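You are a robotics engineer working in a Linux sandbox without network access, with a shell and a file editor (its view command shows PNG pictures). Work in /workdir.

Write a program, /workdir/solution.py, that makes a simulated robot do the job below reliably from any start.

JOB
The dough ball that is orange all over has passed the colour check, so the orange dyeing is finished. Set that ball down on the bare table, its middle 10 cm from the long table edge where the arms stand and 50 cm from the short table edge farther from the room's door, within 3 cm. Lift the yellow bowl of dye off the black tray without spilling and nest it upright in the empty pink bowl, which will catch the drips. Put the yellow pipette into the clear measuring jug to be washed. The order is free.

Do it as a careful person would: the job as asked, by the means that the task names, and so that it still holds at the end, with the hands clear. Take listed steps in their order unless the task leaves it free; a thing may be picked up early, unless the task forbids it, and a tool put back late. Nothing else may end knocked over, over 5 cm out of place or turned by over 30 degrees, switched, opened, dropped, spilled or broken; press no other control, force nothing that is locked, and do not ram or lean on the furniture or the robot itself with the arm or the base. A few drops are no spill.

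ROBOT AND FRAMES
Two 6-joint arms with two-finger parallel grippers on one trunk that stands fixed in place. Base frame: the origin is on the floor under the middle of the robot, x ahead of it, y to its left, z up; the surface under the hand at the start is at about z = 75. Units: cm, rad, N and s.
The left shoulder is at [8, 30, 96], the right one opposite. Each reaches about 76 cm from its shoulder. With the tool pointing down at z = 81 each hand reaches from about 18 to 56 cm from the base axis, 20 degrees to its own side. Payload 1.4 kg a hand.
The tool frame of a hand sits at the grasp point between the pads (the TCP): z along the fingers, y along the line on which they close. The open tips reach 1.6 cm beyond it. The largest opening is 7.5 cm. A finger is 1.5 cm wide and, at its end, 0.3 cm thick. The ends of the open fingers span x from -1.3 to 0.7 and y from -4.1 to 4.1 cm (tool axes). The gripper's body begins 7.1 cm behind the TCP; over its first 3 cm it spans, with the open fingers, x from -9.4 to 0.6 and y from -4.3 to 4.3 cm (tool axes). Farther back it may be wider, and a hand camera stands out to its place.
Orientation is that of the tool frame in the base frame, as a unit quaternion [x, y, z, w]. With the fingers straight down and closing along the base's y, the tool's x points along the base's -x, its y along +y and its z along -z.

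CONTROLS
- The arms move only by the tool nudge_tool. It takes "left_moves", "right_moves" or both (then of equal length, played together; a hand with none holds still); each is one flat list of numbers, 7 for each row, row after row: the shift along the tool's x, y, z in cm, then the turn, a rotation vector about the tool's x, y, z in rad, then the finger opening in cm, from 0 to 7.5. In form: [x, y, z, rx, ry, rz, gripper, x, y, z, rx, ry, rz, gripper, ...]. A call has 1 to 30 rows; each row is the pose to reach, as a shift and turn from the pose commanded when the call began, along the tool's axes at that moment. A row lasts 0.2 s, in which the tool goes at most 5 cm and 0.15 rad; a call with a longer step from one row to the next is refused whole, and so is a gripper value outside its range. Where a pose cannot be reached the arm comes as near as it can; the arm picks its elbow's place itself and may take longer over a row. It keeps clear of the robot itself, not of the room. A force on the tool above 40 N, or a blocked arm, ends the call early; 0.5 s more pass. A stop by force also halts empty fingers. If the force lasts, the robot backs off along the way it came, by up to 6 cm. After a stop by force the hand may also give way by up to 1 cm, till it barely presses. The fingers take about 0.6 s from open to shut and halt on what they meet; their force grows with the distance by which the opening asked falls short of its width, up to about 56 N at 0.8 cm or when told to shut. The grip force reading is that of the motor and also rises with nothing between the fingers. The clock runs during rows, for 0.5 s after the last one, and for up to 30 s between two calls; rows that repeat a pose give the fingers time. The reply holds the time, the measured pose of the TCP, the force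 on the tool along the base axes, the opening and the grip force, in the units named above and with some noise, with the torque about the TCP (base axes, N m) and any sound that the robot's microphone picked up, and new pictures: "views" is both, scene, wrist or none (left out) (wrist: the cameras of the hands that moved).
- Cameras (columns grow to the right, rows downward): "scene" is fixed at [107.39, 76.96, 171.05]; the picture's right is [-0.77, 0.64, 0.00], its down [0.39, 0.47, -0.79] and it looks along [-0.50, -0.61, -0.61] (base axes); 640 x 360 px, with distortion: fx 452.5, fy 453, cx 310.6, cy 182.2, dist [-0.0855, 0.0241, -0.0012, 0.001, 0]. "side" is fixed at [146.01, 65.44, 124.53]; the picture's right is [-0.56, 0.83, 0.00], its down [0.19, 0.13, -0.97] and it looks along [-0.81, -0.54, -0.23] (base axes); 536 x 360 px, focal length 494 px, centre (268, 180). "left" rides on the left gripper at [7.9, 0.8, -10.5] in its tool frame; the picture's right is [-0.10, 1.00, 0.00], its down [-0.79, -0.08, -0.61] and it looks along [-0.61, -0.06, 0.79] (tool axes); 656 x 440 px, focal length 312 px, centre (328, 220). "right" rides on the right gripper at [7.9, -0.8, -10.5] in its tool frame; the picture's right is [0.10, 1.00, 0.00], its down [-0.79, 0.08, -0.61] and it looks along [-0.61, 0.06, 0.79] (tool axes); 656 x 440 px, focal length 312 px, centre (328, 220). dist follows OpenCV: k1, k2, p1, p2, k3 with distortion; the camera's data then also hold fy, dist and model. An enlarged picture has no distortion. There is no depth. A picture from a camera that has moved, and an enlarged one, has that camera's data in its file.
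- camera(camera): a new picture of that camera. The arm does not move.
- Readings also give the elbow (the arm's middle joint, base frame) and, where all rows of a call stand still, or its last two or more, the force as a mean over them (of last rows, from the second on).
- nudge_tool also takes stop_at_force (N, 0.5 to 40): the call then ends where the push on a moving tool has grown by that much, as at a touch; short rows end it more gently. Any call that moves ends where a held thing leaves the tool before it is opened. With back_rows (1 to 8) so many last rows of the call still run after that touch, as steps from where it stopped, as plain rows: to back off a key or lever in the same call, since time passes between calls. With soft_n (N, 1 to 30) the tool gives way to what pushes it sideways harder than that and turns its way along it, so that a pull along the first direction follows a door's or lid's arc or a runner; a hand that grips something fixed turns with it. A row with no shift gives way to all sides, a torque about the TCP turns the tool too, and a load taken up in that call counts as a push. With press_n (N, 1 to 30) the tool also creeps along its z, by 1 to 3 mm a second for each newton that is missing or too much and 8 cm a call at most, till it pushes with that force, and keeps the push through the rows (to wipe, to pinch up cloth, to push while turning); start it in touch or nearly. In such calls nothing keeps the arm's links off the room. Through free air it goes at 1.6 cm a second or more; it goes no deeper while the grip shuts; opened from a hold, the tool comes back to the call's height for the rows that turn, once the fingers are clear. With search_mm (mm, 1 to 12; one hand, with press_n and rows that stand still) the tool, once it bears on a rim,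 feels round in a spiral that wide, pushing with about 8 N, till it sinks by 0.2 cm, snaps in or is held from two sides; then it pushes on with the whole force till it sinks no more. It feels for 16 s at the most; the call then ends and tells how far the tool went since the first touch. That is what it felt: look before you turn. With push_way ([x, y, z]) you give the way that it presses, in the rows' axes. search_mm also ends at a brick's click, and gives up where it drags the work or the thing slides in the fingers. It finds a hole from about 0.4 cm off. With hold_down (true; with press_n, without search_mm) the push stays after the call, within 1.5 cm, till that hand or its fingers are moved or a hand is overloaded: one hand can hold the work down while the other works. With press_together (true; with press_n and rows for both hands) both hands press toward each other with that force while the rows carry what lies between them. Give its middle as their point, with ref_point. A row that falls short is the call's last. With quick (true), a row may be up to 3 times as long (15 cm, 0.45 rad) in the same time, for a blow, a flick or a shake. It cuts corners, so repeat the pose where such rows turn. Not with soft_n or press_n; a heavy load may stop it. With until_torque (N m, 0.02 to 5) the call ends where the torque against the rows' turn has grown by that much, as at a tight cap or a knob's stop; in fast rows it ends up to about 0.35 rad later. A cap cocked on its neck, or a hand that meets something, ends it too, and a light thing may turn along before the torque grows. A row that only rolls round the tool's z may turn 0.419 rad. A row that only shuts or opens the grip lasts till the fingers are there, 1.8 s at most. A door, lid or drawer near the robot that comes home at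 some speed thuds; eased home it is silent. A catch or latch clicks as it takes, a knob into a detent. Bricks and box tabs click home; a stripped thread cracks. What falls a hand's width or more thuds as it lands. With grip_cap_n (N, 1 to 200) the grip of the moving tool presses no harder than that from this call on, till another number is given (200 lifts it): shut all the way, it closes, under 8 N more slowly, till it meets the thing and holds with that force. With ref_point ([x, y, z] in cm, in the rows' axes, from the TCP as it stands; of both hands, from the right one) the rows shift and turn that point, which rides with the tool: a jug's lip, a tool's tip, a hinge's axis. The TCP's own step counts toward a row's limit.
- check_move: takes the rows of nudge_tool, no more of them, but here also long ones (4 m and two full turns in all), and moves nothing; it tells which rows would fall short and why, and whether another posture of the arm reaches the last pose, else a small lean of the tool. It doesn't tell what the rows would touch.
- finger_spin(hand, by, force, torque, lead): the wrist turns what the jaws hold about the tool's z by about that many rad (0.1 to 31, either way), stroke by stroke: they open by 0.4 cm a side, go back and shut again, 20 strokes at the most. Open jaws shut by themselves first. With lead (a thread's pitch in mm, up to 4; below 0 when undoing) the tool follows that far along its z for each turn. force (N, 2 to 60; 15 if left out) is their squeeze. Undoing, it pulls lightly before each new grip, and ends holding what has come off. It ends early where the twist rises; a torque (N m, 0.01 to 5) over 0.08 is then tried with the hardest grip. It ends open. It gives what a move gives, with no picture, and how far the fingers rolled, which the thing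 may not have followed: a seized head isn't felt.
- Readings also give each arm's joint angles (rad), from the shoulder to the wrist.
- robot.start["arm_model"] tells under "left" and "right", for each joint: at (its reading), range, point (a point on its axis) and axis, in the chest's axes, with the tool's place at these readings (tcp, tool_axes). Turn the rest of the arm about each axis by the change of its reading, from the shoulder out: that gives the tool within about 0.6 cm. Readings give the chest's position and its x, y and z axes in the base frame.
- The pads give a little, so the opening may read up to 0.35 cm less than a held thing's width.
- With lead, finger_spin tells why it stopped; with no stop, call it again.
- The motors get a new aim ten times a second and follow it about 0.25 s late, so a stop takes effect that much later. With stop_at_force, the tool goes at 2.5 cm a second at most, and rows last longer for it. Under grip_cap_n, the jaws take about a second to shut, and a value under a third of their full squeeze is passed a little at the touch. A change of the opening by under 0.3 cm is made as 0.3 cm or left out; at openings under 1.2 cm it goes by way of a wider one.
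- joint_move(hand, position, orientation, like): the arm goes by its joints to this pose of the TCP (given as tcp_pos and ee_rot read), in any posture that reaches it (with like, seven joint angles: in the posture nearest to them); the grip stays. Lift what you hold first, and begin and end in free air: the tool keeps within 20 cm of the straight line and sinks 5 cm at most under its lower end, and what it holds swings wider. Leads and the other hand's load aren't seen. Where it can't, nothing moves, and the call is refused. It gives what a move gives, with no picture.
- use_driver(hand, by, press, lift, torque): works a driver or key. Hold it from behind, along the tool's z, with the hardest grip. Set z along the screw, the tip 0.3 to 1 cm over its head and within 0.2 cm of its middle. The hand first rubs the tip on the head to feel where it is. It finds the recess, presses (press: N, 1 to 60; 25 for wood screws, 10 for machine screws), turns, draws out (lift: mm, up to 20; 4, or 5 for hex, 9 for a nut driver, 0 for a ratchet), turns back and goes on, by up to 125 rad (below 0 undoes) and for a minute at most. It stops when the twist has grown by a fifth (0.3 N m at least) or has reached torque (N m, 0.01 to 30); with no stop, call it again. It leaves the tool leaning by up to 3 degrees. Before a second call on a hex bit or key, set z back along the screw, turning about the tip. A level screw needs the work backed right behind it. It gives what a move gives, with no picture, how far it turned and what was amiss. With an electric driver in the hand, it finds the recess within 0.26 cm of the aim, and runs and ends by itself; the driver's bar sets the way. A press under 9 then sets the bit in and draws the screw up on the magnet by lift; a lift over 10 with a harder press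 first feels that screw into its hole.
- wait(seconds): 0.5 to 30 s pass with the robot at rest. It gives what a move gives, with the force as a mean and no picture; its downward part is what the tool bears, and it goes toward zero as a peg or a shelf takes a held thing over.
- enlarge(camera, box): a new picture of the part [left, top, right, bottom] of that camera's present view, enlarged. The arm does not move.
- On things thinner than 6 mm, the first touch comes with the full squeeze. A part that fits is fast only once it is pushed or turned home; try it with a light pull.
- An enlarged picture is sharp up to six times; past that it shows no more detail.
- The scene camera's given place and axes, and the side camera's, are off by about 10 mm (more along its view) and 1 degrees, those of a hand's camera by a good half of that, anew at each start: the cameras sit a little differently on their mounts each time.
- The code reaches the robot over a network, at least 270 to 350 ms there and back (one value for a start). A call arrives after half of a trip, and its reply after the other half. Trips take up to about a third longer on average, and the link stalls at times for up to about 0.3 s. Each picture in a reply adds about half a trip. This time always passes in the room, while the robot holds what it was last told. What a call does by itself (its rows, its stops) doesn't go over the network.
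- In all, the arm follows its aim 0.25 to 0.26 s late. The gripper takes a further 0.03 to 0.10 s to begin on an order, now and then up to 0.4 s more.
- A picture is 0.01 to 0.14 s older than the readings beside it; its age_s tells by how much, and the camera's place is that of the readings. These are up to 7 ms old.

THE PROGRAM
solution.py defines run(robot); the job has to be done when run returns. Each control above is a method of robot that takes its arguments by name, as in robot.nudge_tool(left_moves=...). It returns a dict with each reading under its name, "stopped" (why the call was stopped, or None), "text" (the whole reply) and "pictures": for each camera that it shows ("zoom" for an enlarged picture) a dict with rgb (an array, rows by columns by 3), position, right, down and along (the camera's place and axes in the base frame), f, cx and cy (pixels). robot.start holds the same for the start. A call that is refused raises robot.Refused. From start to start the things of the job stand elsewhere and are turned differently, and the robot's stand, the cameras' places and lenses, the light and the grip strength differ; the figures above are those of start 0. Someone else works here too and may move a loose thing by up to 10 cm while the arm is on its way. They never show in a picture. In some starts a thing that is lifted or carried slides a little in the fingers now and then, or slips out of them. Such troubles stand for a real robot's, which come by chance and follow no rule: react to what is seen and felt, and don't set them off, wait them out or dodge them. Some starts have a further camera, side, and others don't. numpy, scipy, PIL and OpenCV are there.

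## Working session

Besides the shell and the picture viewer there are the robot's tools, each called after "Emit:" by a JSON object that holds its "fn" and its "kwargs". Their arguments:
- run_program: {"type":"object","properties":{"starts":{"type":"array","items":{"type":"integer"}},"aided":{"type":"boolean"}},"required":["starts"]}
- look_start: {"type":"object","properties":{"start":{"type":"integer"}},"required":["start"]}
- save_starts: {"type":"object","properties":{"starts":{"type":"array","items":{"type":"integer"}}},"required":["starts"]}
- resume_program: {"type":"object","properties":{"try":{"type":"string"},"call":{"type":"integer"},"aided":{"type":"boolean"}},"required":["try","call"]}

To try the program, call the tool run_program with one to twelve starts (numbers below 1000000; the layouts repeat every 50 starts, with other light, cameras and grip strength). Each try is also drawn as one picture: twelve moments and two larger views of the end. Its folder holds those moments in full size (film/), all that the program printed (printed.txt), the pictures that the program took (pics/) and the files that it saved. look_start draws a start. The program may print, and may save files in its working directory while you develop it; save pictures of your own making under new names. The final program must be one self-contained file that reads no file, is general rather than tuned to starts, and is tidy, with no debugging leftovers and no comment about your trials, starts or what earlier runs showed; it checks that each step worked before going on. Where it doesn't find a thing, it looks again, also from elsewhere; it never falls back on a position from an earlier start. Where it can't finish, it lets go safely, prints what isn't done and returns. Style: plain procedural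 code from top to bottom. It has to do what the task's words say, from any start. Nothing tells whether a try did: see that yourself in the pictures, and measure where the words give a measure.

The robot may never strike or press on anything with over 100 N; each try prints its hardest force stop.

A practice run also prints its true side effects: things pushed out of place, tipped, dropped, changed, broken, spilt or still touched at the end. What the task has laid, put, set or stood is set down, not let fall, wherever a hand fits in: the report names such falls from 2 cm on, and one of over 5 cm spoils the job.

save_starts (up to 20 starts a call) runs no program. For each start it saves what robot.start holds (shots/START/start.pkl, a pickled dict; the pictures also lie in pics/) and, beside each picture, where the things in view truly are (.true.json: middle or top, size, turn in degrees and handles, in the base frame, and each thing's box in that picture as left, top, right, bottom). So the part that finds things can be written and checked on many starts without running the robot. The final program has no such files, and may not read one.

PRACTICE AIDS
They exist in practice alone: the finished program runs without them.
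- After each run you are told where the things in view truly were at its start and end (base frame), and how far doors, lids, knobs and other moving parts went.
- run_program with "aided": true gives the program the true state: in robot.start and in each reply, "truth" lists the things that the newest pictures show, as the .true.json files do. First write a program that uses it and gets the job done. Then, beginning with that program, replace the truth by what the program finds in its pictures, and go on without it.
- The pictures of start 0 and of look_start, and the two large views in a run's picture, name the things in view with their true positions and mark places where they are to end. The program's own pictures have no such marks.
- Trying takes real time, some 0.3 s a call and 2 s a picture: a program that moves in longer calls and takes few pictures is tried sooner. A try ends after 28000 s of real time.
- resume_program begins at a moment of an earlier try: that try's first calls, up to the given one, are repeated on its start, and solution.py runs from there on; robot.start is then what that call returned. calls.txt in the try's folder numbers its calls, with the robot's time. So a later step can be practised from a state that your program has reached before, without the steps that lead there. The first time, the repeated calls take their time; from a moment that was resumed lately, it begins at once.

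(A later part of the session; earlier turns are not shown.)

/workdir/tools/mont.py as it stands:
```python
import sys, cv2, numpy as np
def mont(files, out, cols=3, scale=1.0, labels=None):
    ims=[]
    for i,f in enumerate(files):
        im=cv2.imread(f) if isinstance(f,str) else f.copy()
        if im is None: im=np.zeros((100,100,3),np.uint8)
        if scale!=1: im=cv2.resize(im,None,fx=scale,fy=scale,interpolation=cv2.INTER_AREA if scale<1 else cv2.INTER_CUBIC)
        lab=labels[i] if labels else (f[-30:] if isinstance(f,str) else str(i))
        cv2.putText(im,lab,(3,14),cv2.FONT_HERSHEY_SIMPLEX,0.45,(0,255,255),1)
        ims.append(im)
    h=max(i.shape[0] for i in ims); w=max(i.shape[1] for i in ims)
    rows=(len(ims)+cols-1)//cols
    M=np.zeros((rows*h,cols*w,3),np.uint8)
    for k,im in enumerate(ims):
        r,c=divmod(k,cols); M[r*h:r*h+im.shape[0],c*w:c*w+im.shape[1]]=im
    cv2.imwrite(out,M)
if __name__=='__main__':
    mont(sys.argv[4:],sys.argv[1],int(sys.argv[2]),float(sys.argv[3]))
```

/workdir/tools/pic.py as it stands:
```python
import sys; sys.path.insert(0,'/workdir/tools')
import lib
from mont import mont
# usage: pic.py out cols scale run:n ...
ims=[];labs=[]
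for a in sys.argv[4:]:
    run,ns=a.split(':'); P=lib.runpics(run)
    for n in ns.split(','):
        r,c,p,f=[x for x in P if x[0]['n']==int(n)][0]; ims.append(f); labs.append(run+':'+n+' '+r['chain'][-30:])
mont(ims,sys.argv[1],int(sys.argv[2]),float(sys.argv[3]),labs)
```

```bash
cd /workdir; python3 tools/summ.py 016 | cut -c1-170; python3 tools/bowl.py 016;  python3 tools/pic.py out/a.png 2 1.0 $(for s in 34 33 35 38; do echo 016_start$s:$(grep "camera left bowl_done" runs/016_start$s/log.txt | head -1 | cut -d' ' -f1); done)
```

```text
016_start18 target[0.3 0.2] wash:- rela:r4.08 wash:r ball:l-0.71 ball:r1.67 bowl:l1.08 | err jug0.6 yel0.6 pin0.3 bal0.6 pip0.4 | settle 0.24 tilt 6.0 pink moved [ 0.1 -0
016_start21 target[ 0.4 -0.2] wash:- rela:l5.41 wash:r ball:l0.58 bowl:l1.61 | err jug1.2 yel0.5 pin0.3 bal0.6 pip0.5 | settle 0.51 tilt 4.0 pink moved [0. 0.] yz 79.3
016_start22 target[0.2 0.1] wash:r ball:l-0.63 ball:r1.67 bowl:l1.48 | err jug0.5 yel0.5 pin0.5 bal0.6 pip0.4 | settle 0.31 tilt 6.0 pink moved [-0.2 -0.5] yz 79.3
016_start31 target[0.2 0. ] wash:- rela:r5.45 wash:r ball:l0.96 bowl:l1.73 | err jug0.4 yel0.4 pin0.2 bal0.3 pip0.3 | settle 0.30 tilt 4.0 pink moved [ 0.4 -0.4] yz 79.6
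016_start32 target[ 0.2 -0. ] wash:r ball:l0.84 bowl:l1.85 STOP(bowl>lift_bowl>move) bowl:l1.92 | err jug0.6 yel0.4 pin0.2 bal0.4 pip0.2 | settle 0.28 tilt 3.0 pink moved
016_start33 target[ 0.4 -0. ] wash:- rela:r5.45 wash:r ball:l-0.41 ball:r1.67 bowl:l1.61 | err jug0.9 yel0.3 pin0.2 bal0.6 pip0.5 | settle 0.41 tilt 4.0 pink moved [ 0.9 
016_start34 target[0.2 0.1] wash:- rela:l5.28 wash:r ball:l0.55 bowl:l1.48 | err jug0.7 yel0.3 pin0.3 bal0.6 pip0.6 | settle 0.27 tilt 7.0 pink moved [ 0.3 -0.1] yz 79.6
016_start35 target[ 0.2 -0. ] wash:r ball:l-0.47 ball:r1.67 bowl:l1.61 | err jug0.7 yel0.4 pin0.2 bal0.5 pip0.4 | settle 0.23 tilt 3.0 pink moved [-1.1 -2.7] yz 79.3
016_start36 target[ 0.3 -0. ] wash:r ball:l0.71 bowl:l1.85 | err jug0.7 yel0.7 pin0.8 bal0.4 pip0.5 | settle 0.60 tilt 4.0 pink moved [-0.5  0. ] yz 79.3
016_start37 target[ 0.2 -0.2] wash:- rela:r5.44 wash:r ball:l0.21 ball:r1.61 bowl:l1.74 | err jug1.4 yel0.3 pin0.4 bal0.3 pip0.3 | settle 0.24 tilt 3.0 pink moved [0. 0.]
016_start38 target[0.3 0.1] wash:- rela:r5.48 wash:r ball:l-0.24 ball:r1.67 bowl:l1.61 | err jug0.7 yel0.2 pin0.2 bal0.5 pip0.6 | settle 0.28 tilt 4.0 pink moved [ 0.2 -0
016_start7 target[0.4 0.4] wash:- rela:r5.08 wash:r ball:l-0.17 ball:r1.6 bowl:l1.27 | err jug0.4 yel0.3 pin0.4 bal0.4 pip1.2 | settle 0.29 tilt 6.0 pink moved [0. 0.] yz
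016_18 |G0.4 Y(0.3 z78.4 t6) |lift t39 r-42 Y(0.7 z78.5 t4) |tr Y(- z85.5 t1) |tr Y(- z86.1 t2) Y(0.3 z85.7 t2) |tr Y(0.9 z85.9 t2) |dn Y(0.4 z81.9 t2) |dn Y(0.5 z80.5 t4) |soft0.46/6.9 |open Y(0.1 z79.3) P(0.3 z77.7) |back |up
016_21 |G0.42 |lift t31 r-59 Y(0.7 z79.0 t1) |tr Y(- z85.2 t2) |tr Y(- z86.2 t1) Y(0.4 z85.9) |dn Y(0.2 z82.1 t2) |dn Y(0.3 z80.5 t4) |soft0.47/8.3 |open Y(0.3 z79.3) |back |up
016_22 |G0.39 |lift t43 r-46 Y(1.0 y-4 z78.2 t2) |tr Y(- z85.1 t4) |tr Y(- z86.0 t5) Y(0.2 z85.6 t6) |tr Y(0.5 z86.2 t1) Y(0.1 z85.8 t1) |dn Y(0.1 z82.3 t1) |dn Y(0.3 z80.3 t4) |soft0.41/6.0 |open Y(0.2 z79.3) P(0.5 z77.7) |back |up
016_31 |G0.39 |lift t25 r-57 Y(0.5 z79.5) |tr Y(- z85.2 t1) |tr Y(- z86.7 t1) Y(0.2 z86.5 t1) Y(0.1 z85.9) |dn Y(0.4 z82.7 t1) |dn Y(0.2 z80.8 t4) |soft0.46/5.9 |open Y(0.2 z79.6) P(0.6 z77.7) |back |up
016_32 |G0.44 |lift t18 r-53 Y(0.4 z78.0) |G0.37 |lift t13 r104 Y(0.4 z79.8 t2) |tr Y(- y+15 z85.2 t1) |tr Y(- y+11 z85.9 t2) Y(0.8 z85.0 t3) Y(0.2 z84.8 t3) |dn Y(0.3 z82.0 t1) |dn Y(0.3 z80.0 t1) |soft0.44/6.5 |open Y(0.7 y+13 z79.5) P(0.7 y+9 z77.7) |back |up
016_33 |G0.42 |lift t31 r-58 Y(0.8 z78.8 t2) |tr Y(- z85.4 t2) |tr Y(- z86.2 t1) Y(0.2 z85.7 t1) |dn Y(0.4 z82.3 t1) |dn Y(0.5 z80.7 t4) |soft0.48/8.1 |open Y(0.7 y-13 z79.3) P(1.0 y-15 z77.7) |back |up
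016_34 |G0.38 |lift t43 r-42 Y(0.8 z78.5 t2) |tr Y(- y+4 z84.1 t6) |tr Y(- z85.1 t7) Y(0.3 z84.5 t7) |tr Y(0.2 z86.2 t1) Y(0.1 z85.7 t1) |dn Y(0.1 z81.9 t2) |dn Y(0.2 z79.9 t4) |soft0.3/7.6 P(0.3 z77.8 t1) |open Y(0.2 z79.6) |back |up
016_35 |G0.4 |lift t34 r-59 Y(0.9 z78.7 t2) |tr Y(- y+4 z85.6 t1) |tr Y(- z86.4 t2) Y(0.1 z85.7 t2) |dn Y(0.7 z82.3 t1) |dn Y(0.2 z80.5 t3) |soft0.44/6.4 |open Y(2.7 y-29 z79.3) P(2.9 y-24 z77.7) |back |up
016_36 |G0.43 |lift t16 r-54 Y(0.7 z79.4 t1) |tr Y(- z86.0 t2) |tr Y(- z86.7 t1) Y(0.3 z86.0 t1) |dn Y(0.3 z81.9 t1) |dn Y(0.2 z80.3 t4) |soft0.49/7.7 |open Y(0.5 z79.8 t1) P(0.5 y-4 z77.8 t2) |back Y(0.3 z79.3) |up
016_37 |G0.47 Y(0.3 y-4 z78.1 t1) |lift t11 r103 Y(0.4 z79.6 t1) |tr Y(- y+6 z85.9 t1) |tr Y(- y+4 z86.5 t1) Y(0.4 z85.4 t1) |tr Y(0.8 y+5 z85.8) |dn Y(0.3 z81.9 t1) |dn Y(0.3 z80.1 t3) |soft0.52/5.6 |open Y(0.1 z79.6) |back |up
016_38 |G0.44 Y(0.3 z78.0) |lift t32 r-58 Y(0.7 z78.9 t2) |tr Y(- z84.0 t3) |tr Y(- z84.7 t1) Y(0.4 z83.7 t2) Y(0.6 z84.1 t1) |dn Y(0.5 z81.9 t1) |dn Y(0.4 z79.8 t4) P(0.4 z77.7) |soft0.43/7.8 |open Y(0.1 z79.5) |back |up
016_7 |G0.38 Y(0.4 y-5 z78.3 t4) |lift t43 r-46 Y(0.8 z78.7 t2) |tr Y(- z84.8) |tr Y(- z86.1 t1) Y(0.5 z85.8 t2) Y(0.1 z85.3 t2) |tr Y(0.9 z86.0 t1) Y(0.1 z85.7 t1) |dn Y(0.4 z82.0 t2) |dn Y(0.2 z80.3 t4) |soft0.46/8.2 Y(0.1 z80.0 t6) |open Y(0.0 z79.3) |back |up
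```

View /workdir/out/a.png

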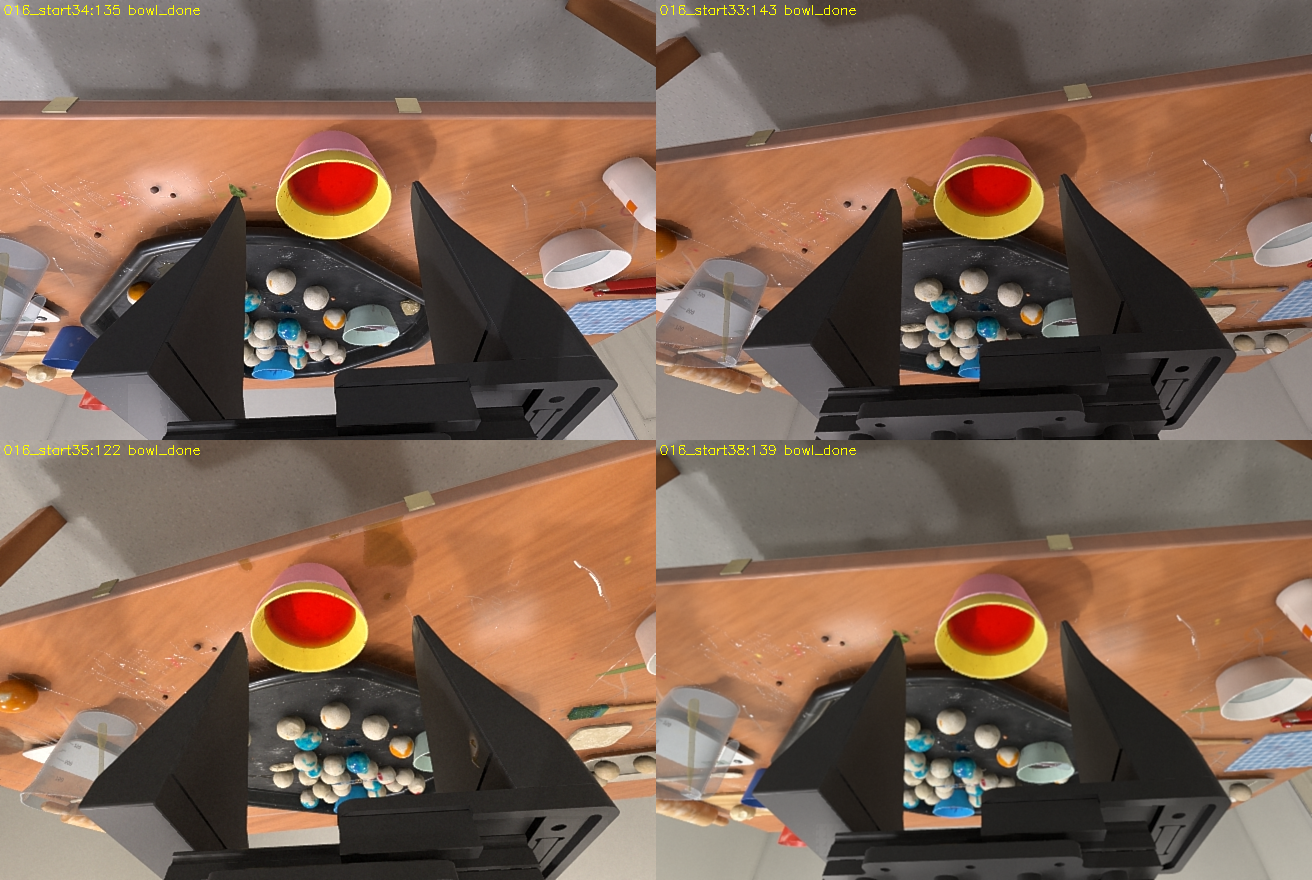

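```bash
cd /workdir; ls; ls src tools; wc -l src/*; cat src/00_head.py src/10_kin.py src/20_move.py
```

```text
__pycache__
old
out
pics
runs
shots
solution.py
src
start0
tools
src:
00_head.py
10_kin.py
20_move.py
30_truth.py
30a.py
30b.py
40_plan.py
45_look.py
50_job.py
90_dev.py

tools:
ba.py
bowl.py
build.sh
build_aided.sh
dev.py
fric.py
kin.py
lib.py
mont.py
moves.py
pic.py
plans.py
rp.py
sub.py
summ.py
t_cal.py
t_col.py
t_err.py
t_find.py
t_match.py
t_model.py
t_reg.py
t_round.py
truepose.py
   96 src/00_head.py
  111 src/10_kin.py
  173 src/20_move.py
   39 src/30_truth.py
  223 src/30a.py
  245 src/30b.py
  197 src/40_plan.py
  102 src/45_look.py
  311 src/50_job.py
   65 src/90_dev.py
 1562 total
"""Tidy up after the orange dyeing.

The pipette goes into the measuring jug, the all-orange ball onto its place on the
bare table, and the yellow bowl of dye into the pink bowl.

Both hand cameras first survey the table and are calibrated on it. Each step then looks
for its thing, plans a grasp that keeps clear of everything seen, looks again on the
way down, and is repeated until a last look shows that it is done. Where one arm cannot
reach both a thing and its place, it lays the thing down within reach of the other.

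Lengths are in cm and angles in degrees. A pose is a pair: the TCP and the tool's axes.
"""
from types import SimpleNamespace

import cv2
import numpy as np
from scipy.optimize import least_squares
from scipy.spatial import cKDTree
from scipy.spatial.distance import cdist
from scipy.spatial.transform import Rotation

UP = np.array([0.0, 0.0, 1.0])
FLAT = np.array([1.0, 1.0, 0.0])
TABLE_Z = 75.0

FROM_LONG_EDGE, FROM_SHORT_EDGE = 10.0, 50.0

BALL_RADIUS = 2.55
BOWL_RIM, PINK_RIM, BOWL_HEIGHT, BOWL_SLOPE = 5.88, 5.73, 5.5, 15.3
BOWL_PROFILE = [(0.0, 0.52), (0.3, 0.665), (0.9, 0.786), (2.05, 0.839), (3.2, 0.893), (4.35, 0.946), (5.5, 1.0)]
NESTED_RISE = 1.55
JUG_FOOT, JUG_RIM, JUG_HEIGHT = 5.0, 6.0, 14.5
PIPETTE_LENGTH = 14.8
TRAY_HEIGHT, TRAY_BORDER = 4.2, 4.0
RESTING_HEIGHT = {"yellow": 0.2, "pink": 0.0, "ball": 2.55, "pipette": 0.5, "jug": 0.0}


# ---------------------------------------------------------------- geometry

def unit(v):
    return v / np.linalg.norm(v, axis=-1, keepdims=True)


def dot(a, b):
    return np.sum(a * b, axis=-1)


def apart(a, b):
    """The horizontal distance between points."""
    return np.linalg.norm((a - b) * FLAT, axis=-1)


def at_height(point, height):
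    """The point moved to this height above the table."""
    return point * FLAT + np.multiply.outer(TABLE_Z + height, UP)


def level(angle):
    """The horizontal unit vector at this bearing."""
    a = np.radians(angle)
    return np.stack([np.cos(a), np.sin(a), np.zeros_like(a)], axis=-1)


def bearing(v):
    return np.degrees(np.arctan2(v[..., 1], v[..., 0]))


def wrapped(angle):
    return (angle + 180.0) % 360.0 - 180.0


def turn(axis, angle):
    """Rotation matrices about one axis by these angles."""
    angle = np.radians(np.asarray(angle, float))
    vectors = angle.reshape(-1, 1) * np.asarray(axis, float)
    return Rotation.from_rotvec(vectors).as_matrix().reshape(angle.shape + (3, 3))


def righting(up):
    """The rotation that stands a slightly tilted direction upright."""
    return Rotation.from_rotvec(np.cross(up, UP)).as_matrix()


def tool_frame(heading, tilt, roll=0.0):
    """Fingers down, tilted toward the heading, and rolled about themselves."""
    return turn(UP, heading) @ turn([0, -1, 0], tilt) @ np.diag([-1.0, 1.0, -1.0]) @ turn(UP, roll)


def angle_between(frame_a, frame_b):
    return np.degrees(Rotation.from_matrix(frame_a.T @ frame_b).magnitude())


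def combinations(*choices):
    return [grid.ravel().astype(float) for grid in np.meshgrid(*choices, indexing="ij")]


# ---------------------------------------------------------------- the arms

SIDE = {"left": 1.0, "right": -1.0}
UPPER_ARM, FOREARM, WRIST_LINK = 26.4, 25.22, 7.38
HAND_LENGTH, HAND_OFFSET = 16.66, 4.33
SHOULDER_AHEAD, SHOULDER_Z = 2.0, 96.0
SHORTEST_STRETCH, LONGEST_STRETCH = 17.0, 51.2
FINGER_POINTS = 48


def arm_base(hand):
    return np.array([6.0, 30.0 * SIDE[hand], 0.0])


def heading_to(hand, point):
    return bearing(point - arm_base(hand))


def joints_of(hand, tcp, frame):
    """The six joint angles for these tool poses, and how far the arm has to stretch."""
    fingers = frame[..., 2]
    wrist = tcp - HAND_LENGTH * fingers - HAND_OFFSET * frame[..., 0] - arm_base(hand)
    swing = np.arctan2(wrist[..., 1], wrist[..., 0])
    ahead, aside = level(np.degrees(swing)), level(np.degrees(swing) + 90)
    link = np.arctan2(dot(fingers, ahead), -fingers[..., 2])
    out = dot(wrist, ahead) - SHOULDER_AHEAD - WRIST_LINK * np.sin(link)
    high = wrist[..., 2] - SHOULDER_Z + WRIST_LINK * np.cos(link)
    stretch, rise = np.hypot(out, high), np.arctan2(high, out)
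    s = np.clip(stretch, 5.0, UPPER_ARM + FOREARM - 0.01)
    upper = rise + np.arccos((s * s + UPPER_ARM ** 2 - FOREARM ** 2) / (2 * s * UPPER_ARM))
    fore = rise - np.arccos((s * s + FOREARM ** 2 - UPPER_ARM ** 2) / (2 * s * FOREARM))
    back = -np.cos(link)[..., None] * ahead - np.sin(link)[..., None] * UP
    yaw = np.arcsin(np.clip(dot(fingers, aside), -1, 1))
    roll = np.arctan2(dot(np.cross(back, frame[..., 0]), fingers), dot(back, frame[..., 0]))
    return np.degrees(np.stack([swing, upper, fore - upper, link - fore, yaw, roll], axis=-1)), stretch


def pose_of(hand, joints):
    """The tool pose at these joint angles."""
    upper, fore, link = np.radians(np.cumsum(joints[1:4]))
    frame = tool_frame(joints[0], np.degrees(link)) @ turn([-1, 0, 0], joints[4]) @ turn(UP, joints[5])
    out = SHOULDER_AHEAD + UPPER_ARM * np.cos(upper) + FOREARM * np.cos(fore) + WRIST_LINK * np.sin(link)
    high = SHOULDER_Z + UPPER_ARM * np.sin(upper) + FOREARM * np.sin(fore) - WRIST_LINK * np.cos(link)
    wrist = arm_base(hand) + out * level(joints[0]) + high * UP
    return wrist + HAND_LENGTH * frame[:, 2] + HAND_OFFSET * frame[:, 0], frame


def reach_margin(arm, tcp, frame):
    """How far these poses are from the arm's limits, in about cm; below zero is out of reach."""
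    joints, stretch = joints_of(arm.hand, tcp - arm.shift, frame)
    swing, _, _, pitch, yaw, roll = np.moveaxis(joints - arm.error, -1, 0)
    angles = np.min([75 - abs(swing), 86 - abs(pitch - 76), 80 - abs(yaw), 116 - abs(roll)], axis=0)
    return np.min([LONGEST_STRETCH - stretch, stretch - SHORTEST_STRETCH, angles / 3], axis=0)


def hand_outline(hand, opening):
    """Points on the fingers, then on the gripper's body and the camera, in tool axes."""
    points = []
    for z, thick, back in [(1.6, 0.3, -1.0), (0.6, 0.4, -1.3), (-0.4, 0.55, -1.6), (-1.4, 0.8, -2.1),
                           (-2.4, 1.15, -2.7), (-3.4, 1.5, -3.5), (-4.4, 1.85, -4.6), (-5.4, 2.15, -6.2)]:
        for side in (-1, 1):
            points += [(0.7, side * opening / 2, z), (0.7, side * (opening / 2 + thick), z),
                       (back, side * (opening / 2 + 0.6 * thick), z)]
    half = max(4.6, opening / 2 + 2.5)
    for z in (-6.5, -10.0):
        points += [(x, y, z) for x in np.linspace(-9.4, 0.6, 6) for y in (-half, half)]
        points += [(x, y, z) for x in (-9.4, 0.6) for y in np.linspace(-half, half, 7)[1:-1]]
    for z in (-13.0, -17.0):
        points += [(-HAND_OFFSET + 3.2 * np.cos(a), 3.2 * np.sin(a), z) for a in np.arange(6) * np.pi / 3]
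    y = 0.9 * SIDE[hand]
    points += [(x, y, -11.7) for x in (1.0, 3.0, 5.0, 7.0)]
    points += [(9.1 + dx, y + dy, -12.1 + dz) for dy in (-1.2, 1.2)
               for dx, dz in [(1.7, 0.2), (-1.7, -0.2), (-0.2, 1.7), (0.2, -1.7)]]
    return np.array(points)


def placed(points, tcp, frame):
    """Points given in tool axes, in the base frame for each of many poses."""
    return tcp[:, None] + np.einsum("nij,mj->nmi", frame, points)


def hand_points(hand, tcp, frame, opening):
    """The hand's outline and the wrist motor in the base frame, for many poses."""
    joints = joints_of(hand, tcp, frame)[0]
    wrist = tcp - HAND_LENGTH * frame[..., 2] - HAND_OFFSET * frame[..., 0]
    motor = np.array([(x, y, z) for x in (-6.5, -10.0) for y, z in [(0, 3.4), (2.9, 1.7), (-2.9, 1.7)]])
    return np.hstack([placed(hand_outline(hand, opening), tcp, frame),
                      placed(motor, wrist, tool_frame(joints[:, 0], joints[:, 1:4].sum(axis=1)))])


def gap_to(things, points):
    """The least distance from each set of points to the things, up to 4 cm."""
    return np.minimum(things.query(points, distance_upper_bound=4.0)[0].min(axis=-1), 4.0)


def room(arm, tcp, frame, opening, things):
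    """The least distance from the hand to the things, and from all but its fingers to the table."""
    points = hand_points(arm.hand, tcp, frame, opening)
    return np.minimum(gap_to(things, points), points[:, FINGER_POINTS:, 2].min(axis=1) - TABLE_Z - 0.5)


def ease_of(arm, poses, opening, things):
    """For many candidates, each a series of poses: the worst of reach margin and room."""
    ease = 1.5 * np.min([reach_margin(arm, tcp, frame) for tcp, frame in poses], axis=0)
    for tcp, frame in poses:
        alive = ease > 0
        if alive.any():
            ease[alive] = np.minimum(ease[alive], room(arm, tcp[alive], frame[alive], opening, things))
    return ease


# ---------------------------------------------------------------- moving

FRICTION = np.array([0.22, 0.72, 0.5, 0.43, 0.35, 0.32])
BACKLASH = np.array([0.15, 0.0, 0.0, 0.0, 0.0, 0.0])
LEAST_BEND = 9.0
WIDE = 7.5


class Stopped(Exception):
    """A move has ended early: the hand met something, or lost what it held."""


def read_pose(reply, hand):
    return np.array(reply[hand + "_tcp_pos"]), Rotation.from_quat(reply[hand + "_ee_rot"]).as_matrix()


def new_arm(robot, hand):
    """An arm's state: its last reply and command, what it holds, its failed grasps and its calibration."""
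    return SimpleNamespace(robot=robot, hand=hand, reply=robot.start, command=read_pose(robot.start, hand),
                           opening=WIDE, held=None, failed=[], sag=np.zeros(6), play=np.zeros(6), way=np.zeros(6),
                           error=np.zeros(6), shift=np.zeros(3), mount=np.zeros(3), balance=np.ones(3))


def read_joints(arm):
    return joints_of(arm.hand, *read_pose(arm.reply, arm.hand))[0]


def true_pose(arm, joints):
    """Where the tool really is when the motors read these angles."""
    tcp, frame = pose_of(arm.hand, joints + arm.error)
    return tcp + arm.shift, frame


def tool_pose(arm):
    return true_pose(arm, read_joints(arm) + arm.play)


def finger_gap(arm):
    return arm.reply[arm.hand + "_finger_gap"]


def holds(arm):
    """Whether the fingers are still held apart by the thing that they have taken."""
    return finger_gap(arm) > 0.6 * arm.held.gap and "left the tool" not in (arm.reply["stopped"] or "")


def send(arm, commands, **options):
    """Play these commanded poses as rows."""
    for first in range(0, len(commands), 30):
        (origin, axes), before = arm.command, read_joints(arm)
        rows = [[*(axes.T @ (tcp - origin)), *Rotation.from_matrix(axes.T @ frame).as_rotvec(), arm.opening]
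                for tcp, frame in commands[first:first + 30]]
        arm.reply = arm.robot.nudge_tool(**{arm.hand + "_moves": np.ravel(rows).tolist()}, **options)
        arm.command = commands[first + len(rows) - 1]
        arm.play = np.clip(arm.play + before - read_joints(arm), -BACKLASH, BACKLASH)
        if arm.reply["stopped"] or "out of reach" in arm.reply["text"]:
            arm.command = read_pose(arm.reply, arm.hand)
        if arm.reply["stopped"] or arm.held and not holds(arm):
            raise Stopped(arm.reply["stopped"] or "the fingers are empty")


def set_fingers(arm, opening, rows=4, **options):
    arm.opening = opening
    send(arm, [arm.command] * rows, **options)


def relax(arm):
    """Stop pressing: command the pose that the tool has."""
    arm.sag, arm.way = np.zeros(6), np.zeros(6)
    send(arm, [read_pose(arm.reply, arm.hand)] * 2)


def path(arm, start, end, speed):
    """Poses a row apart on a straight line that starts and ends softly, turning as the wrist can."""
    first, last = (joints_of(arm.hand, *pose)[0] for pose in (start, end))
    swept = abs(last[0] - first[0]) + abs(np.sum(last[1:4] - first[1:4])) + np.abs(last[4:] - first[4:]).sum()
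    count = int(1.5 * max(np.linalg.norm(end[0] - start[0]) / (0.2 * speed), swept / min(6.0, 0.7 * speed))) + 2
    time = np.arange(1, count + 1) / count
    return [(start[0] + s * (end[0] - start[0]), pose_of(arm.hand, first + s * (last - first))[1])
            for s in time * time * (3 - 2 * time)]


def motor_angles(arm, tcp, frame, sag):
    """The angles to ask of the motors for this pose, if the tool sags by this shift and turn."""
    frame = Rotation.from_rotvec(sag[3:]).as_matrix() @ frame
    angles = joints_of(arm.hand, tcp + sag[:3] - arm.shift, frame)[0] - arm.error
    return angles + max(angles[2] + LEAST_BEND, 0.0) * np.array([0.0, 0.5, -1.0, 0.5, 0.0, 0.0])


def follow(arm, poses, touching=False):
    """Go through these poses, leading each joint by what friction holds it back, and learn the sag."""
    at = motor_angles(arm, *tool_pose(arm), arm.sag)
    lead, commands = joints_of(arm.hand, *arm.command)[0] - at, []
    for pose in poses:
        goal = motor_angles(arm, *pose, arm.sag)
        moving = np.abs(goal - at) > 0.1
        arm.way = np.where(moving, np.sign(goal - at), arm.way)
        at, lead = np.where(moving, goal, at), np.where(moving, arm.way * (FRICTION + BACKLASH), lead)
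        commands.append(pose_of(arm.hand, at + lead))
    send(arm, commands + commands[-1:] * 2)
    if not touching:
        tcp, frame = tool_pose(arm)
        short = np.concatenate([poses[-1][0] - tcp, Rotation.from_matrix(poses[-1][1] @ frame.T).as_rotvec()])
        most = np.repeat([2.0, 0.06], 3)
        arm.sag = np.clip(arm.sag + 0.6 * short, -most, most)


def within_reach(arm, tcp, frame):
    """The pose, drawn toward the arm's base as far as it takes to reach it."""
    nearer = tcp - np.arange(0, 30, 0.25)[:, None] * level(heading_to(arm.hand, tcp))
    return nearer[np.argmax(reach_margin(arm, nearer, frame[None].repeat(len(nearer), axis=0)) > 0)], frame


def move(arm, tcp, frame, speed=6.0, touching=False):
    follow(arm, path(arm, tool_pose(arm), within_reach(arm, tcp, frame), speed), touching)


def settle(arm, tcp, frame, speed=5.0):
    """Go straight to a pose, then nudge each joint by what it is still off."""
    if np.linalg.norm(tool_pose(arm)[0] - tcp) > 1.0:
        move(arm, tcp, frame, speed)
    for _ in range(3):
        if np.linalg.norm(tool_pose(arm)[0] - tcp) < 0.3:
            break
        off = motor_angles(arm, tcp, frame, np.zeros(6)) - motor_angles(arm, *tool_pose(arm), np.zeros(6))
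        off = np.where(np.abs(off) > 0.1, off.clip(-1.5, 1.5), 0.0)
        before, arm.way = arm.way, np.where(off, np.sign(off), arm.way)
        command = joints_of(arm.hand, *arm.command)[0] + off + 0.7 * (arm.way - before) * (FRICTION + BACKLASH)
        send(arm, path(arm, arm.command, pose_of(arm.hand, command), 3.0))


def rise(arm, height, speed=6.0):
    tcp, frame = tool_pose(arm)
    move(arm, tcp + height * UP, frame, speed)


def clearance(arm, poses, things):
    """The room that the hand, and what it holds, has at each of these poses."""
    tcp, frame = (np.array(part) for part in zip(*poses))
    free = room(arm, tcp, frame, max(arm.opening, finger_gap(arm)), things)
    if arm.held:
        points = placed(arm.held.outline, tcp, frame)
        free = np.min([free, gap_to(things, points), points[..., 2].min(axis=1) - TABLE_Z], axis=0)
    return free


def travel(arm, tcp, frame, things, speed=14.0):
    """Go to a pose: straight if the way is clear, else over the lowest height that is."""
    ends = [tool_pose(arm), within_reach(arm, tcp, frame)]
    tight = clearance(arm, ends, things)
    for z in np.arange(min(p[2] for p, _ in ends), TABLE_Z + 35, 1.0):
        stops = [within_reach(arm, p + max(z - p[2], 0) * UP, f) for p, f in ends]
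        way = path(arm, *stops, 6.0)
        wanted = (tight + 0.3 * cdist([p for p, _ in way], [p for p, _ in ends])).min(axis=1).clip(max=2.0)
        if (clearance(arm, way, things) > wanted - 0.2).all():
            break
    stops = ends[:1] + [stop for stop, (p, _) in zip(stops, ends) if z > p[2] + 0.1] + ends[1:]
    follow(arm, [pose for a, b in zip(stops, stops[1:]) for pose in path(arm, a, b, speed)])


def lookout(hand, heading, distance, height, tilt):
    return arm_base(hand) + distance * level(heading) + (TABLE_Z + height) * UP, tool_frame(heading, tilt)


def resting_pose(arm):
    return lookout(arm.hand, 20 * SIDE[arm.hand], 26, 24, 10)


def park(arm, things):
    if np.linalg.norm(tool_pose(arm)[0] - resting_pose(arm)[0]) > 3:
        travel(arm, *resting_pose(arm), things)
```

```bash
cd /workdir; cat src/50_job.py
```

```text
# ---------------------------------------------------------------- taking and setting down

GRIP_FORCE = {"ball": 4.5, "pipette": 10.0, "yellow": 200.0}
GRIP_WIDTH = {"ball": (4.0, 6.0), "pipette": (0.25, 1.6), "yellow": (0.15, 1.0)}
RELEASE_OPENING = {"ball": WIDE, "pipette": 2.4, "yellow": BOWL_OPENING}
EASING_SHUT = (2.6, 2.2, 1.8, 1.4, 1.0)


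def close_in(w, name, plan):
    """Come down on a thing, looking twice more; the grasp as last seen, or None if things have been moved."""
    arm, tcp, frame = plan.arm, plan.tcp, plan.frame
    make_way(w, arm)
    for step, distance in enumerate([FAR_LOOK, NEAR_LOOK, FAR_LOOK]):
        arm.opening = plan.opening if step else WIDE
        travel(arm, tcp + distance * way_back(frame), frame, obstacles(w), 6.0 if step else 14.0)
        shows, thing = see(w, arm, name), w.things[name]
        turned = wrapped(thing.heading - plan.thing.heading)
        tcp, frame = thing.middle + turn(UP, turned) @ (plan.tcp - plan.thing.middle), turn(UP, turned) @ plan.frame
        if (not shows and distance == FAR_LOOK or apart(thing.middle, plan.thing.middle) > 2.5 or abs(turned) > 12
                or room(arm, tcp[None], frame[None], plan.opening, obstacles(w, name, "pink"))[0] < 0.1):
            break
        if shows and step:
            return tcp, frame
    arm.failed.append((plan.tcp, plan.frame))
    rise(arm, 5.0)
    return None


def grip(w, name, arm, tcp, frame):
    """Shut the fingers on a thing at this grasp, on the full bowl in small steps, and tell whether they have it."""
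    for opening in EASING_SHUT if name == "yellow" else ():
        set_fingers(arm, opening, 1, grip_cap_n=4.0)
    set_fingers(arm, 0.0, 8, grip_cap_n=GRIP_FORCE[name])
    if not GRIP_WIDTH[name][0] < finger_gap(arm) < GRIP_WIDTH[name][1]:
        arm.failed.append((tcp, frame))
        back_off(arm, name)
        return False
    arm.held = in_hand(name, w.things.pop(name), tcp, frame, gap=finger_gap(arm), taken_at=tool_pose(arm))
    return True


def in_hand(name, thing, tcp, frame, **more):
    """A held thing, in tool axes."""
    return SimpleNamespace(name=name, middle=(thing.middle - tcp) @ frame, axis=level(thing.heading) @ frame,
                           up=thing.up @ frame, outline=(outline_of(name, thing) - tcp) @ frame, **more)


def back_off(arm, name):
    """Open the fingers and draw them clear of a thing."""
    set_fingers(arm, RELEASE_OPENING[name], 5)
    tcp, frame = tool_pose(arm)
    move(arm, tcp + 3.0 * way_back(frame), frame, 3.0)
    rise(arm, 5.0)


def note_let_go(w, arm):
    """The hand no longer holds its thing, which should now lie right below it."""
    (tcp, frame), held, arm.held = tool_pose(arm), arm.held, None
    w.things[held.name] = new_thing(at_height(tcp + frame @ held.middle, RESTING_HEIGHT[held.name]),
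                                    bearing(frame @ held.axis))


def set_down(w, arm, tcp, frame, speed=7.0):
    """Carry the held thing to where it touches down with the tool at this pose, and let go of it."""
    name = arm.held.name
    travel(arm, tcp + 3.0 * UP, frame, obstacles(w), speed)
    settle(arm, tcp + 1.2 * UP, frame, 4.0)
    move(arm, tcp - 0.4 * UP, frame, 2.0, touching=True)
    relax(arm)
    note_let_go(w, arm)
    back_off(arm, name)


def free_hands(w):
    """Put back whatever is still held, and lift the hands clear."""
    for arm in w.arms:
        if arm.held and not holds(arm):
            w.bowl_dropped |= arm.held.name == "yellow"
            note_let_go(w, arm)
        if arm.held:
            make_way(w, arm)
            set_down(w, arm, *arm.held.taken_at, 5.0)
        elif tool_pose(arm)[0][2] < TABLE_Z + 18:
            arm.sag = np.zeros(6)
            set_fingers(arm, min(finger_gap(arm) + 2.0, WIDE))
            rise(arm, HOVER)


# ---------------------------------------------------------------- the pipette

def take_pipette(w, plan):
    grasp = close_in(w, "pipette", plan)
    if grasp is None:
        return False
    arm, (tcp, frame) = plan.arm, grasp
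    settle(arm, tcp + 1.2 * UP, frame)
    move(arm, tcp - 0.6 * UP, frame, 2.0, touching=True)
    relax(arm)
    if not grip(w, "pipette", arm, tcp, frame):
        return False
    rise(arm, 4.0)
    return True


def stand_in_jug(w, arm):
    """Lower the held pipette into the jug, once the other hand's camera has seen that the jug is still there."""
    end = arm.held.middle + PIPETTE_LENGTH / 2 * arm.held.axis
    for _ in range(3):
        make_way(w, arm)
        face(w, arm, w.things["jug"].middle, NEAR)
        if not see(w, arm, "jug") and not watch(w, arm, "jug"):
            break
        jug, way = w.things["jug"], plan_insertion(w, arm, end, arm.held.axis)
        if way is None:
            break
        travel(arm, *way.above, obstacles(w), 10.0)
        settle(arm, *way.above)
        if watch(w, arm, "jug") and apart(w.things["jug"].middle, jug.middle) > 1.5:
            continue
        w.things["jug"] = jug
        move(arm, *way.inside, 5.0, touching=True)
        arm.held = None
        set_fingers(arm, RELEASE_OPENING["pipette"], 5)
        move(arm, *way.above, 6.0)
        return
    free_hands(w)


def handle_pipette(w):
    """Stand the pipette in the jug, or first lay it where the arm nearer to the jug can take it the right way."""
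    if not ("jug" in w.things or look_for(w, "jug")) or not look_for(w, "pipette"):
        return w.things.pop("pipette", None) is not None
    washer = by_nearness(w, w.things["jug"].middle)[0]
    plan = plan_washing(w, washer)
    if plan:
        if take_pipette(w, plan):
            stand_in_jug(w, washer)
        return True
    plan = plan_relaying(w, washer)
    if plan and take_pipette(w, plan):
        frame = turn(UP, plan.turn) @ plan.frame
        set_down(w, plan.arm, plan.place - frame @ plan.arm.held.middle, frame, 9.0)
    return plan is not None


def pipette_done(w):
    """Whether the pipette shows in the jug from two sides, or from one and nowhere else."""
    if "pipette" in w.things or "jug" not in w.things:
        return False
    sides = []
    for arm in by_nearness(w, w.things["jug"].middle)[::-1]:
        make_way(w, arm)
        face(w, arm, w.things["jug"].middle, NEAR)
        view = look(arm)
        see(w, arm, "jug", view)
        sides.append(in_jug(view, w.things["jug"]))
    return all(sides) or any(sides) and not look_for(w, "pipette")


# ---------------------------------------------------------------- the ball

def handle_ball(w):
    """Set the ball down at its place, or first where the other arm can reach it."""
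    plan = "ball" in w.things and plan_ball(w)
    grasp = plan and close_in(w, "ball", plan)
    if grasp:
        arm, frame = plan.arm, turn(UP, plan.turn) @ plan.frame
        settle(arm, *grasp, 4.0)
        w.ball_set_down = False
        if grip(w, "ball", arm, *tool_pose(arm)):
            rise(arm, 3.0, 4.0)
            set_down(w, arm, plan.place - frame @ arm.held.middle, frame)
            w.ball_set_down = True
    return bool(plan)


def ball_done(w):
    return look_for(w, "ball") and w.ball_set_down and apart(w.things["ball"].middle, w.target) < 1.3


# ---------------------------------------------------------------- the bowl

def lift_bowl(arm):
    """Take up the full bowl's weight, which bends the arm down and in, and lift it straight up."""
    tcp, frame = tool_pose(arm)
    outward = level(heading_to(arm.hand, tcp))
    arm.sag += np.concatenate([0.7 * outward + 1.2 * UP, np.radians(2.2) * np.cross(outward, UP)])
    move(arm, tcp + 2.0 * UP, frame, 2.0)


def look_past_bowl(w, arm):
    """See how the held bowl hangs, and tell whether the pink bowl shows."""
    view, held = look(arm), arm.held
    bowl = track(view, "yellow", view.hidden, view.tcp + view.frame @ held.middle, (0.6, 0.8, 6.0))
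    if bowl and bowl.cover > 0.4:
        arm.held = in_hand("yellow", bowl, view.tcp, view.frame, gap=held.gap, taken_at=held.taken_at)
    return see(w, arm, "pink", view)


def over_pink(w, arm, frame, height):
    """The pose at which the held bowl's foot is this high over the middle of the pink bowl."""
    return at_height(w.things["pink"].middle, height) - frame @ arm.held.middle, frame


def nest_bowl(w, arm):
    """Line the held bowl up over the pink one by sight, and lower it in till the fingertips are at the pink rim."""
    for _ in range(5):
        frame = plan_nesting(w, arm)
        if frame is None:
            break
        travel(arm, *over_pink(w, arm, frame, BOWL_HEIGHT + 2.3), obstacles(w), 6.0)
        settle(arm, *over_pink(w, arm, frame, BOWL_HEIGHT + 2.3), 3.0)
        if not look_past_bowl(w, arm) and not watch(w, arm, "pink"):
            break
        frame = levelled(arm)
        if apart(tool_pose(arm)[0], over_pink(w, arm, frame, 0.0)[0]) > 0.7 or angle_between(tool_pose(arm)[1], frame) > 4:
            continue
        entered = over_pink(w, arm, frame, BOWL_HEIGHT - 1.5)
        move(arm, *entered, 3.0, touching=True)
        if tool_pose(arm)[0][2] > entered[0][2] + 0.8:
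            rise(arm, 3.0, 3.0)
            continue
        tcp, frame = over_pink(w, arm, dipped(frame, 3.0), NESTED_RISE)
        tips = tcp + hand_outline(arm.hand, arm.held.gap)[:6] @ frame.T
        move(arm, tcp + max(TABLE_Z + BOWL_HEIGHT + 0.1 - tips[:, 2].min(), 0.0) * UP, frame, 2.0, touching=True)
        arm.held, arm.sag = None, np.zeros(6)
        set_fingers(arm, 0.0, 4, grip_cap_n=4.0)
        w.things["yellow"] = new_thing(at_height(w.things["pink"].middle, NESTED_RISE))
        back_off(arm, "yellow")
        return
    free_hands(w)


def handle_bowl(w):
    plan = look_for(w, "pink") and look_for(w, "yellow") and plan_bowl(w)
    grasp = plan and close_in(w, "yellow", plan)
    if grasp:
        arm, (tcp, frame) = plan.arm, grasp
        settle(arm, tcp, frame, 3.0)
        if grip(w, "yellow", arm, tcp, dipped(frame, np.degrees(np.arcsin(abs(frame[2, 1]))) - BOWL_SLOPE)):
            lift_bowl(arm)
            nest_bowl(w, arm)
    return bool(plan)


def bowl_done(w):
    """Whether the yellow bowl stands upright at the pink one's place, raised on it, with pink showing below."""
    yellow, pink = w.things.get("yellow"), w.things.get("pink")
    if not (yellow and pink) or apart(yellow.middle, pink.middle) > BOWL_RIM:
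        return False
    for arm in by_nearness(w, pink.middle):
        make_way(w, arm)
        face(w, arm, yellow.middle, NEAR)
        view = look(arm)
        upper = track(view, "yellow", view.hidden, at_height(yellow.middle, NESTED_RISE), (2.0, 0.5, 5.0))
        if upper and upper.up[2] > np.cos(np.radians(12)) and in_pink(view, upper):
            w.things.update(yellow=upper, pink=new_thing(at_height(upper.middle, 0.0)))
            return True
    return False


# ---------------------------------------------------------------- the job

STEPS = [("the pipette is not in the jug", handle_pipette, pipette_done),
         ("the orange ball is not at its place", handle_ball, ball_done),
         ("the yellow bowl is not nested in the pink one", handle_bowl, bowl_done)]
ATTEMPTS = 6


def guarded(w, action, after_stop):
    """What the action tells; if a move is cut short, get the hands free and tell after_stop."""
    for retry in range(4):
        try:
            if not retry:
                return action(w)
            free_hands(w)
            break
        except (Stopped, w.robot.Refused) as reason:
            print("A move was cut short:", reason)
    return after_stop


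def carry_out(w, handle, done):
    """Repeat a step until a look shows that it is done, or there is no way left to do it."""
    for _ in range(ATTEMPTS):
        if guarded(w, done, False):
            return True
        if not guarded(w, handle, True):
            break
    return guarded(w, done, False)


def park_both(w):
    for arm in w.arms:
        park(arm, obstacles(w))


def run(robot):
    w = SimpleNamespace(robot=robot, arms=[new_arm(robot, hand) for hand in SIDE], things={},
                        table=None, clutter=None, ball_set_down=False, bowl_dropped=False)
    guarded(w, survey, None)
    if w.clutter is None:
        print("Nothing is done: the table's edges were not found.")
        return
    for _, handle, done in STEPS:
        carry_out(w, handle, done)
    left_over = [words for words, handle, done in STEPS if not carry_out(w, handle, done)]
    guarded(w, park_both, None)
    print("Not done: " + "; ".join(left_over) + "." if left_over else "All three steps are done.")
    if w.bowl_dropped:
        print("The yellow bowl slipped out of the fingers on the way, so dye may be spilled.")
```

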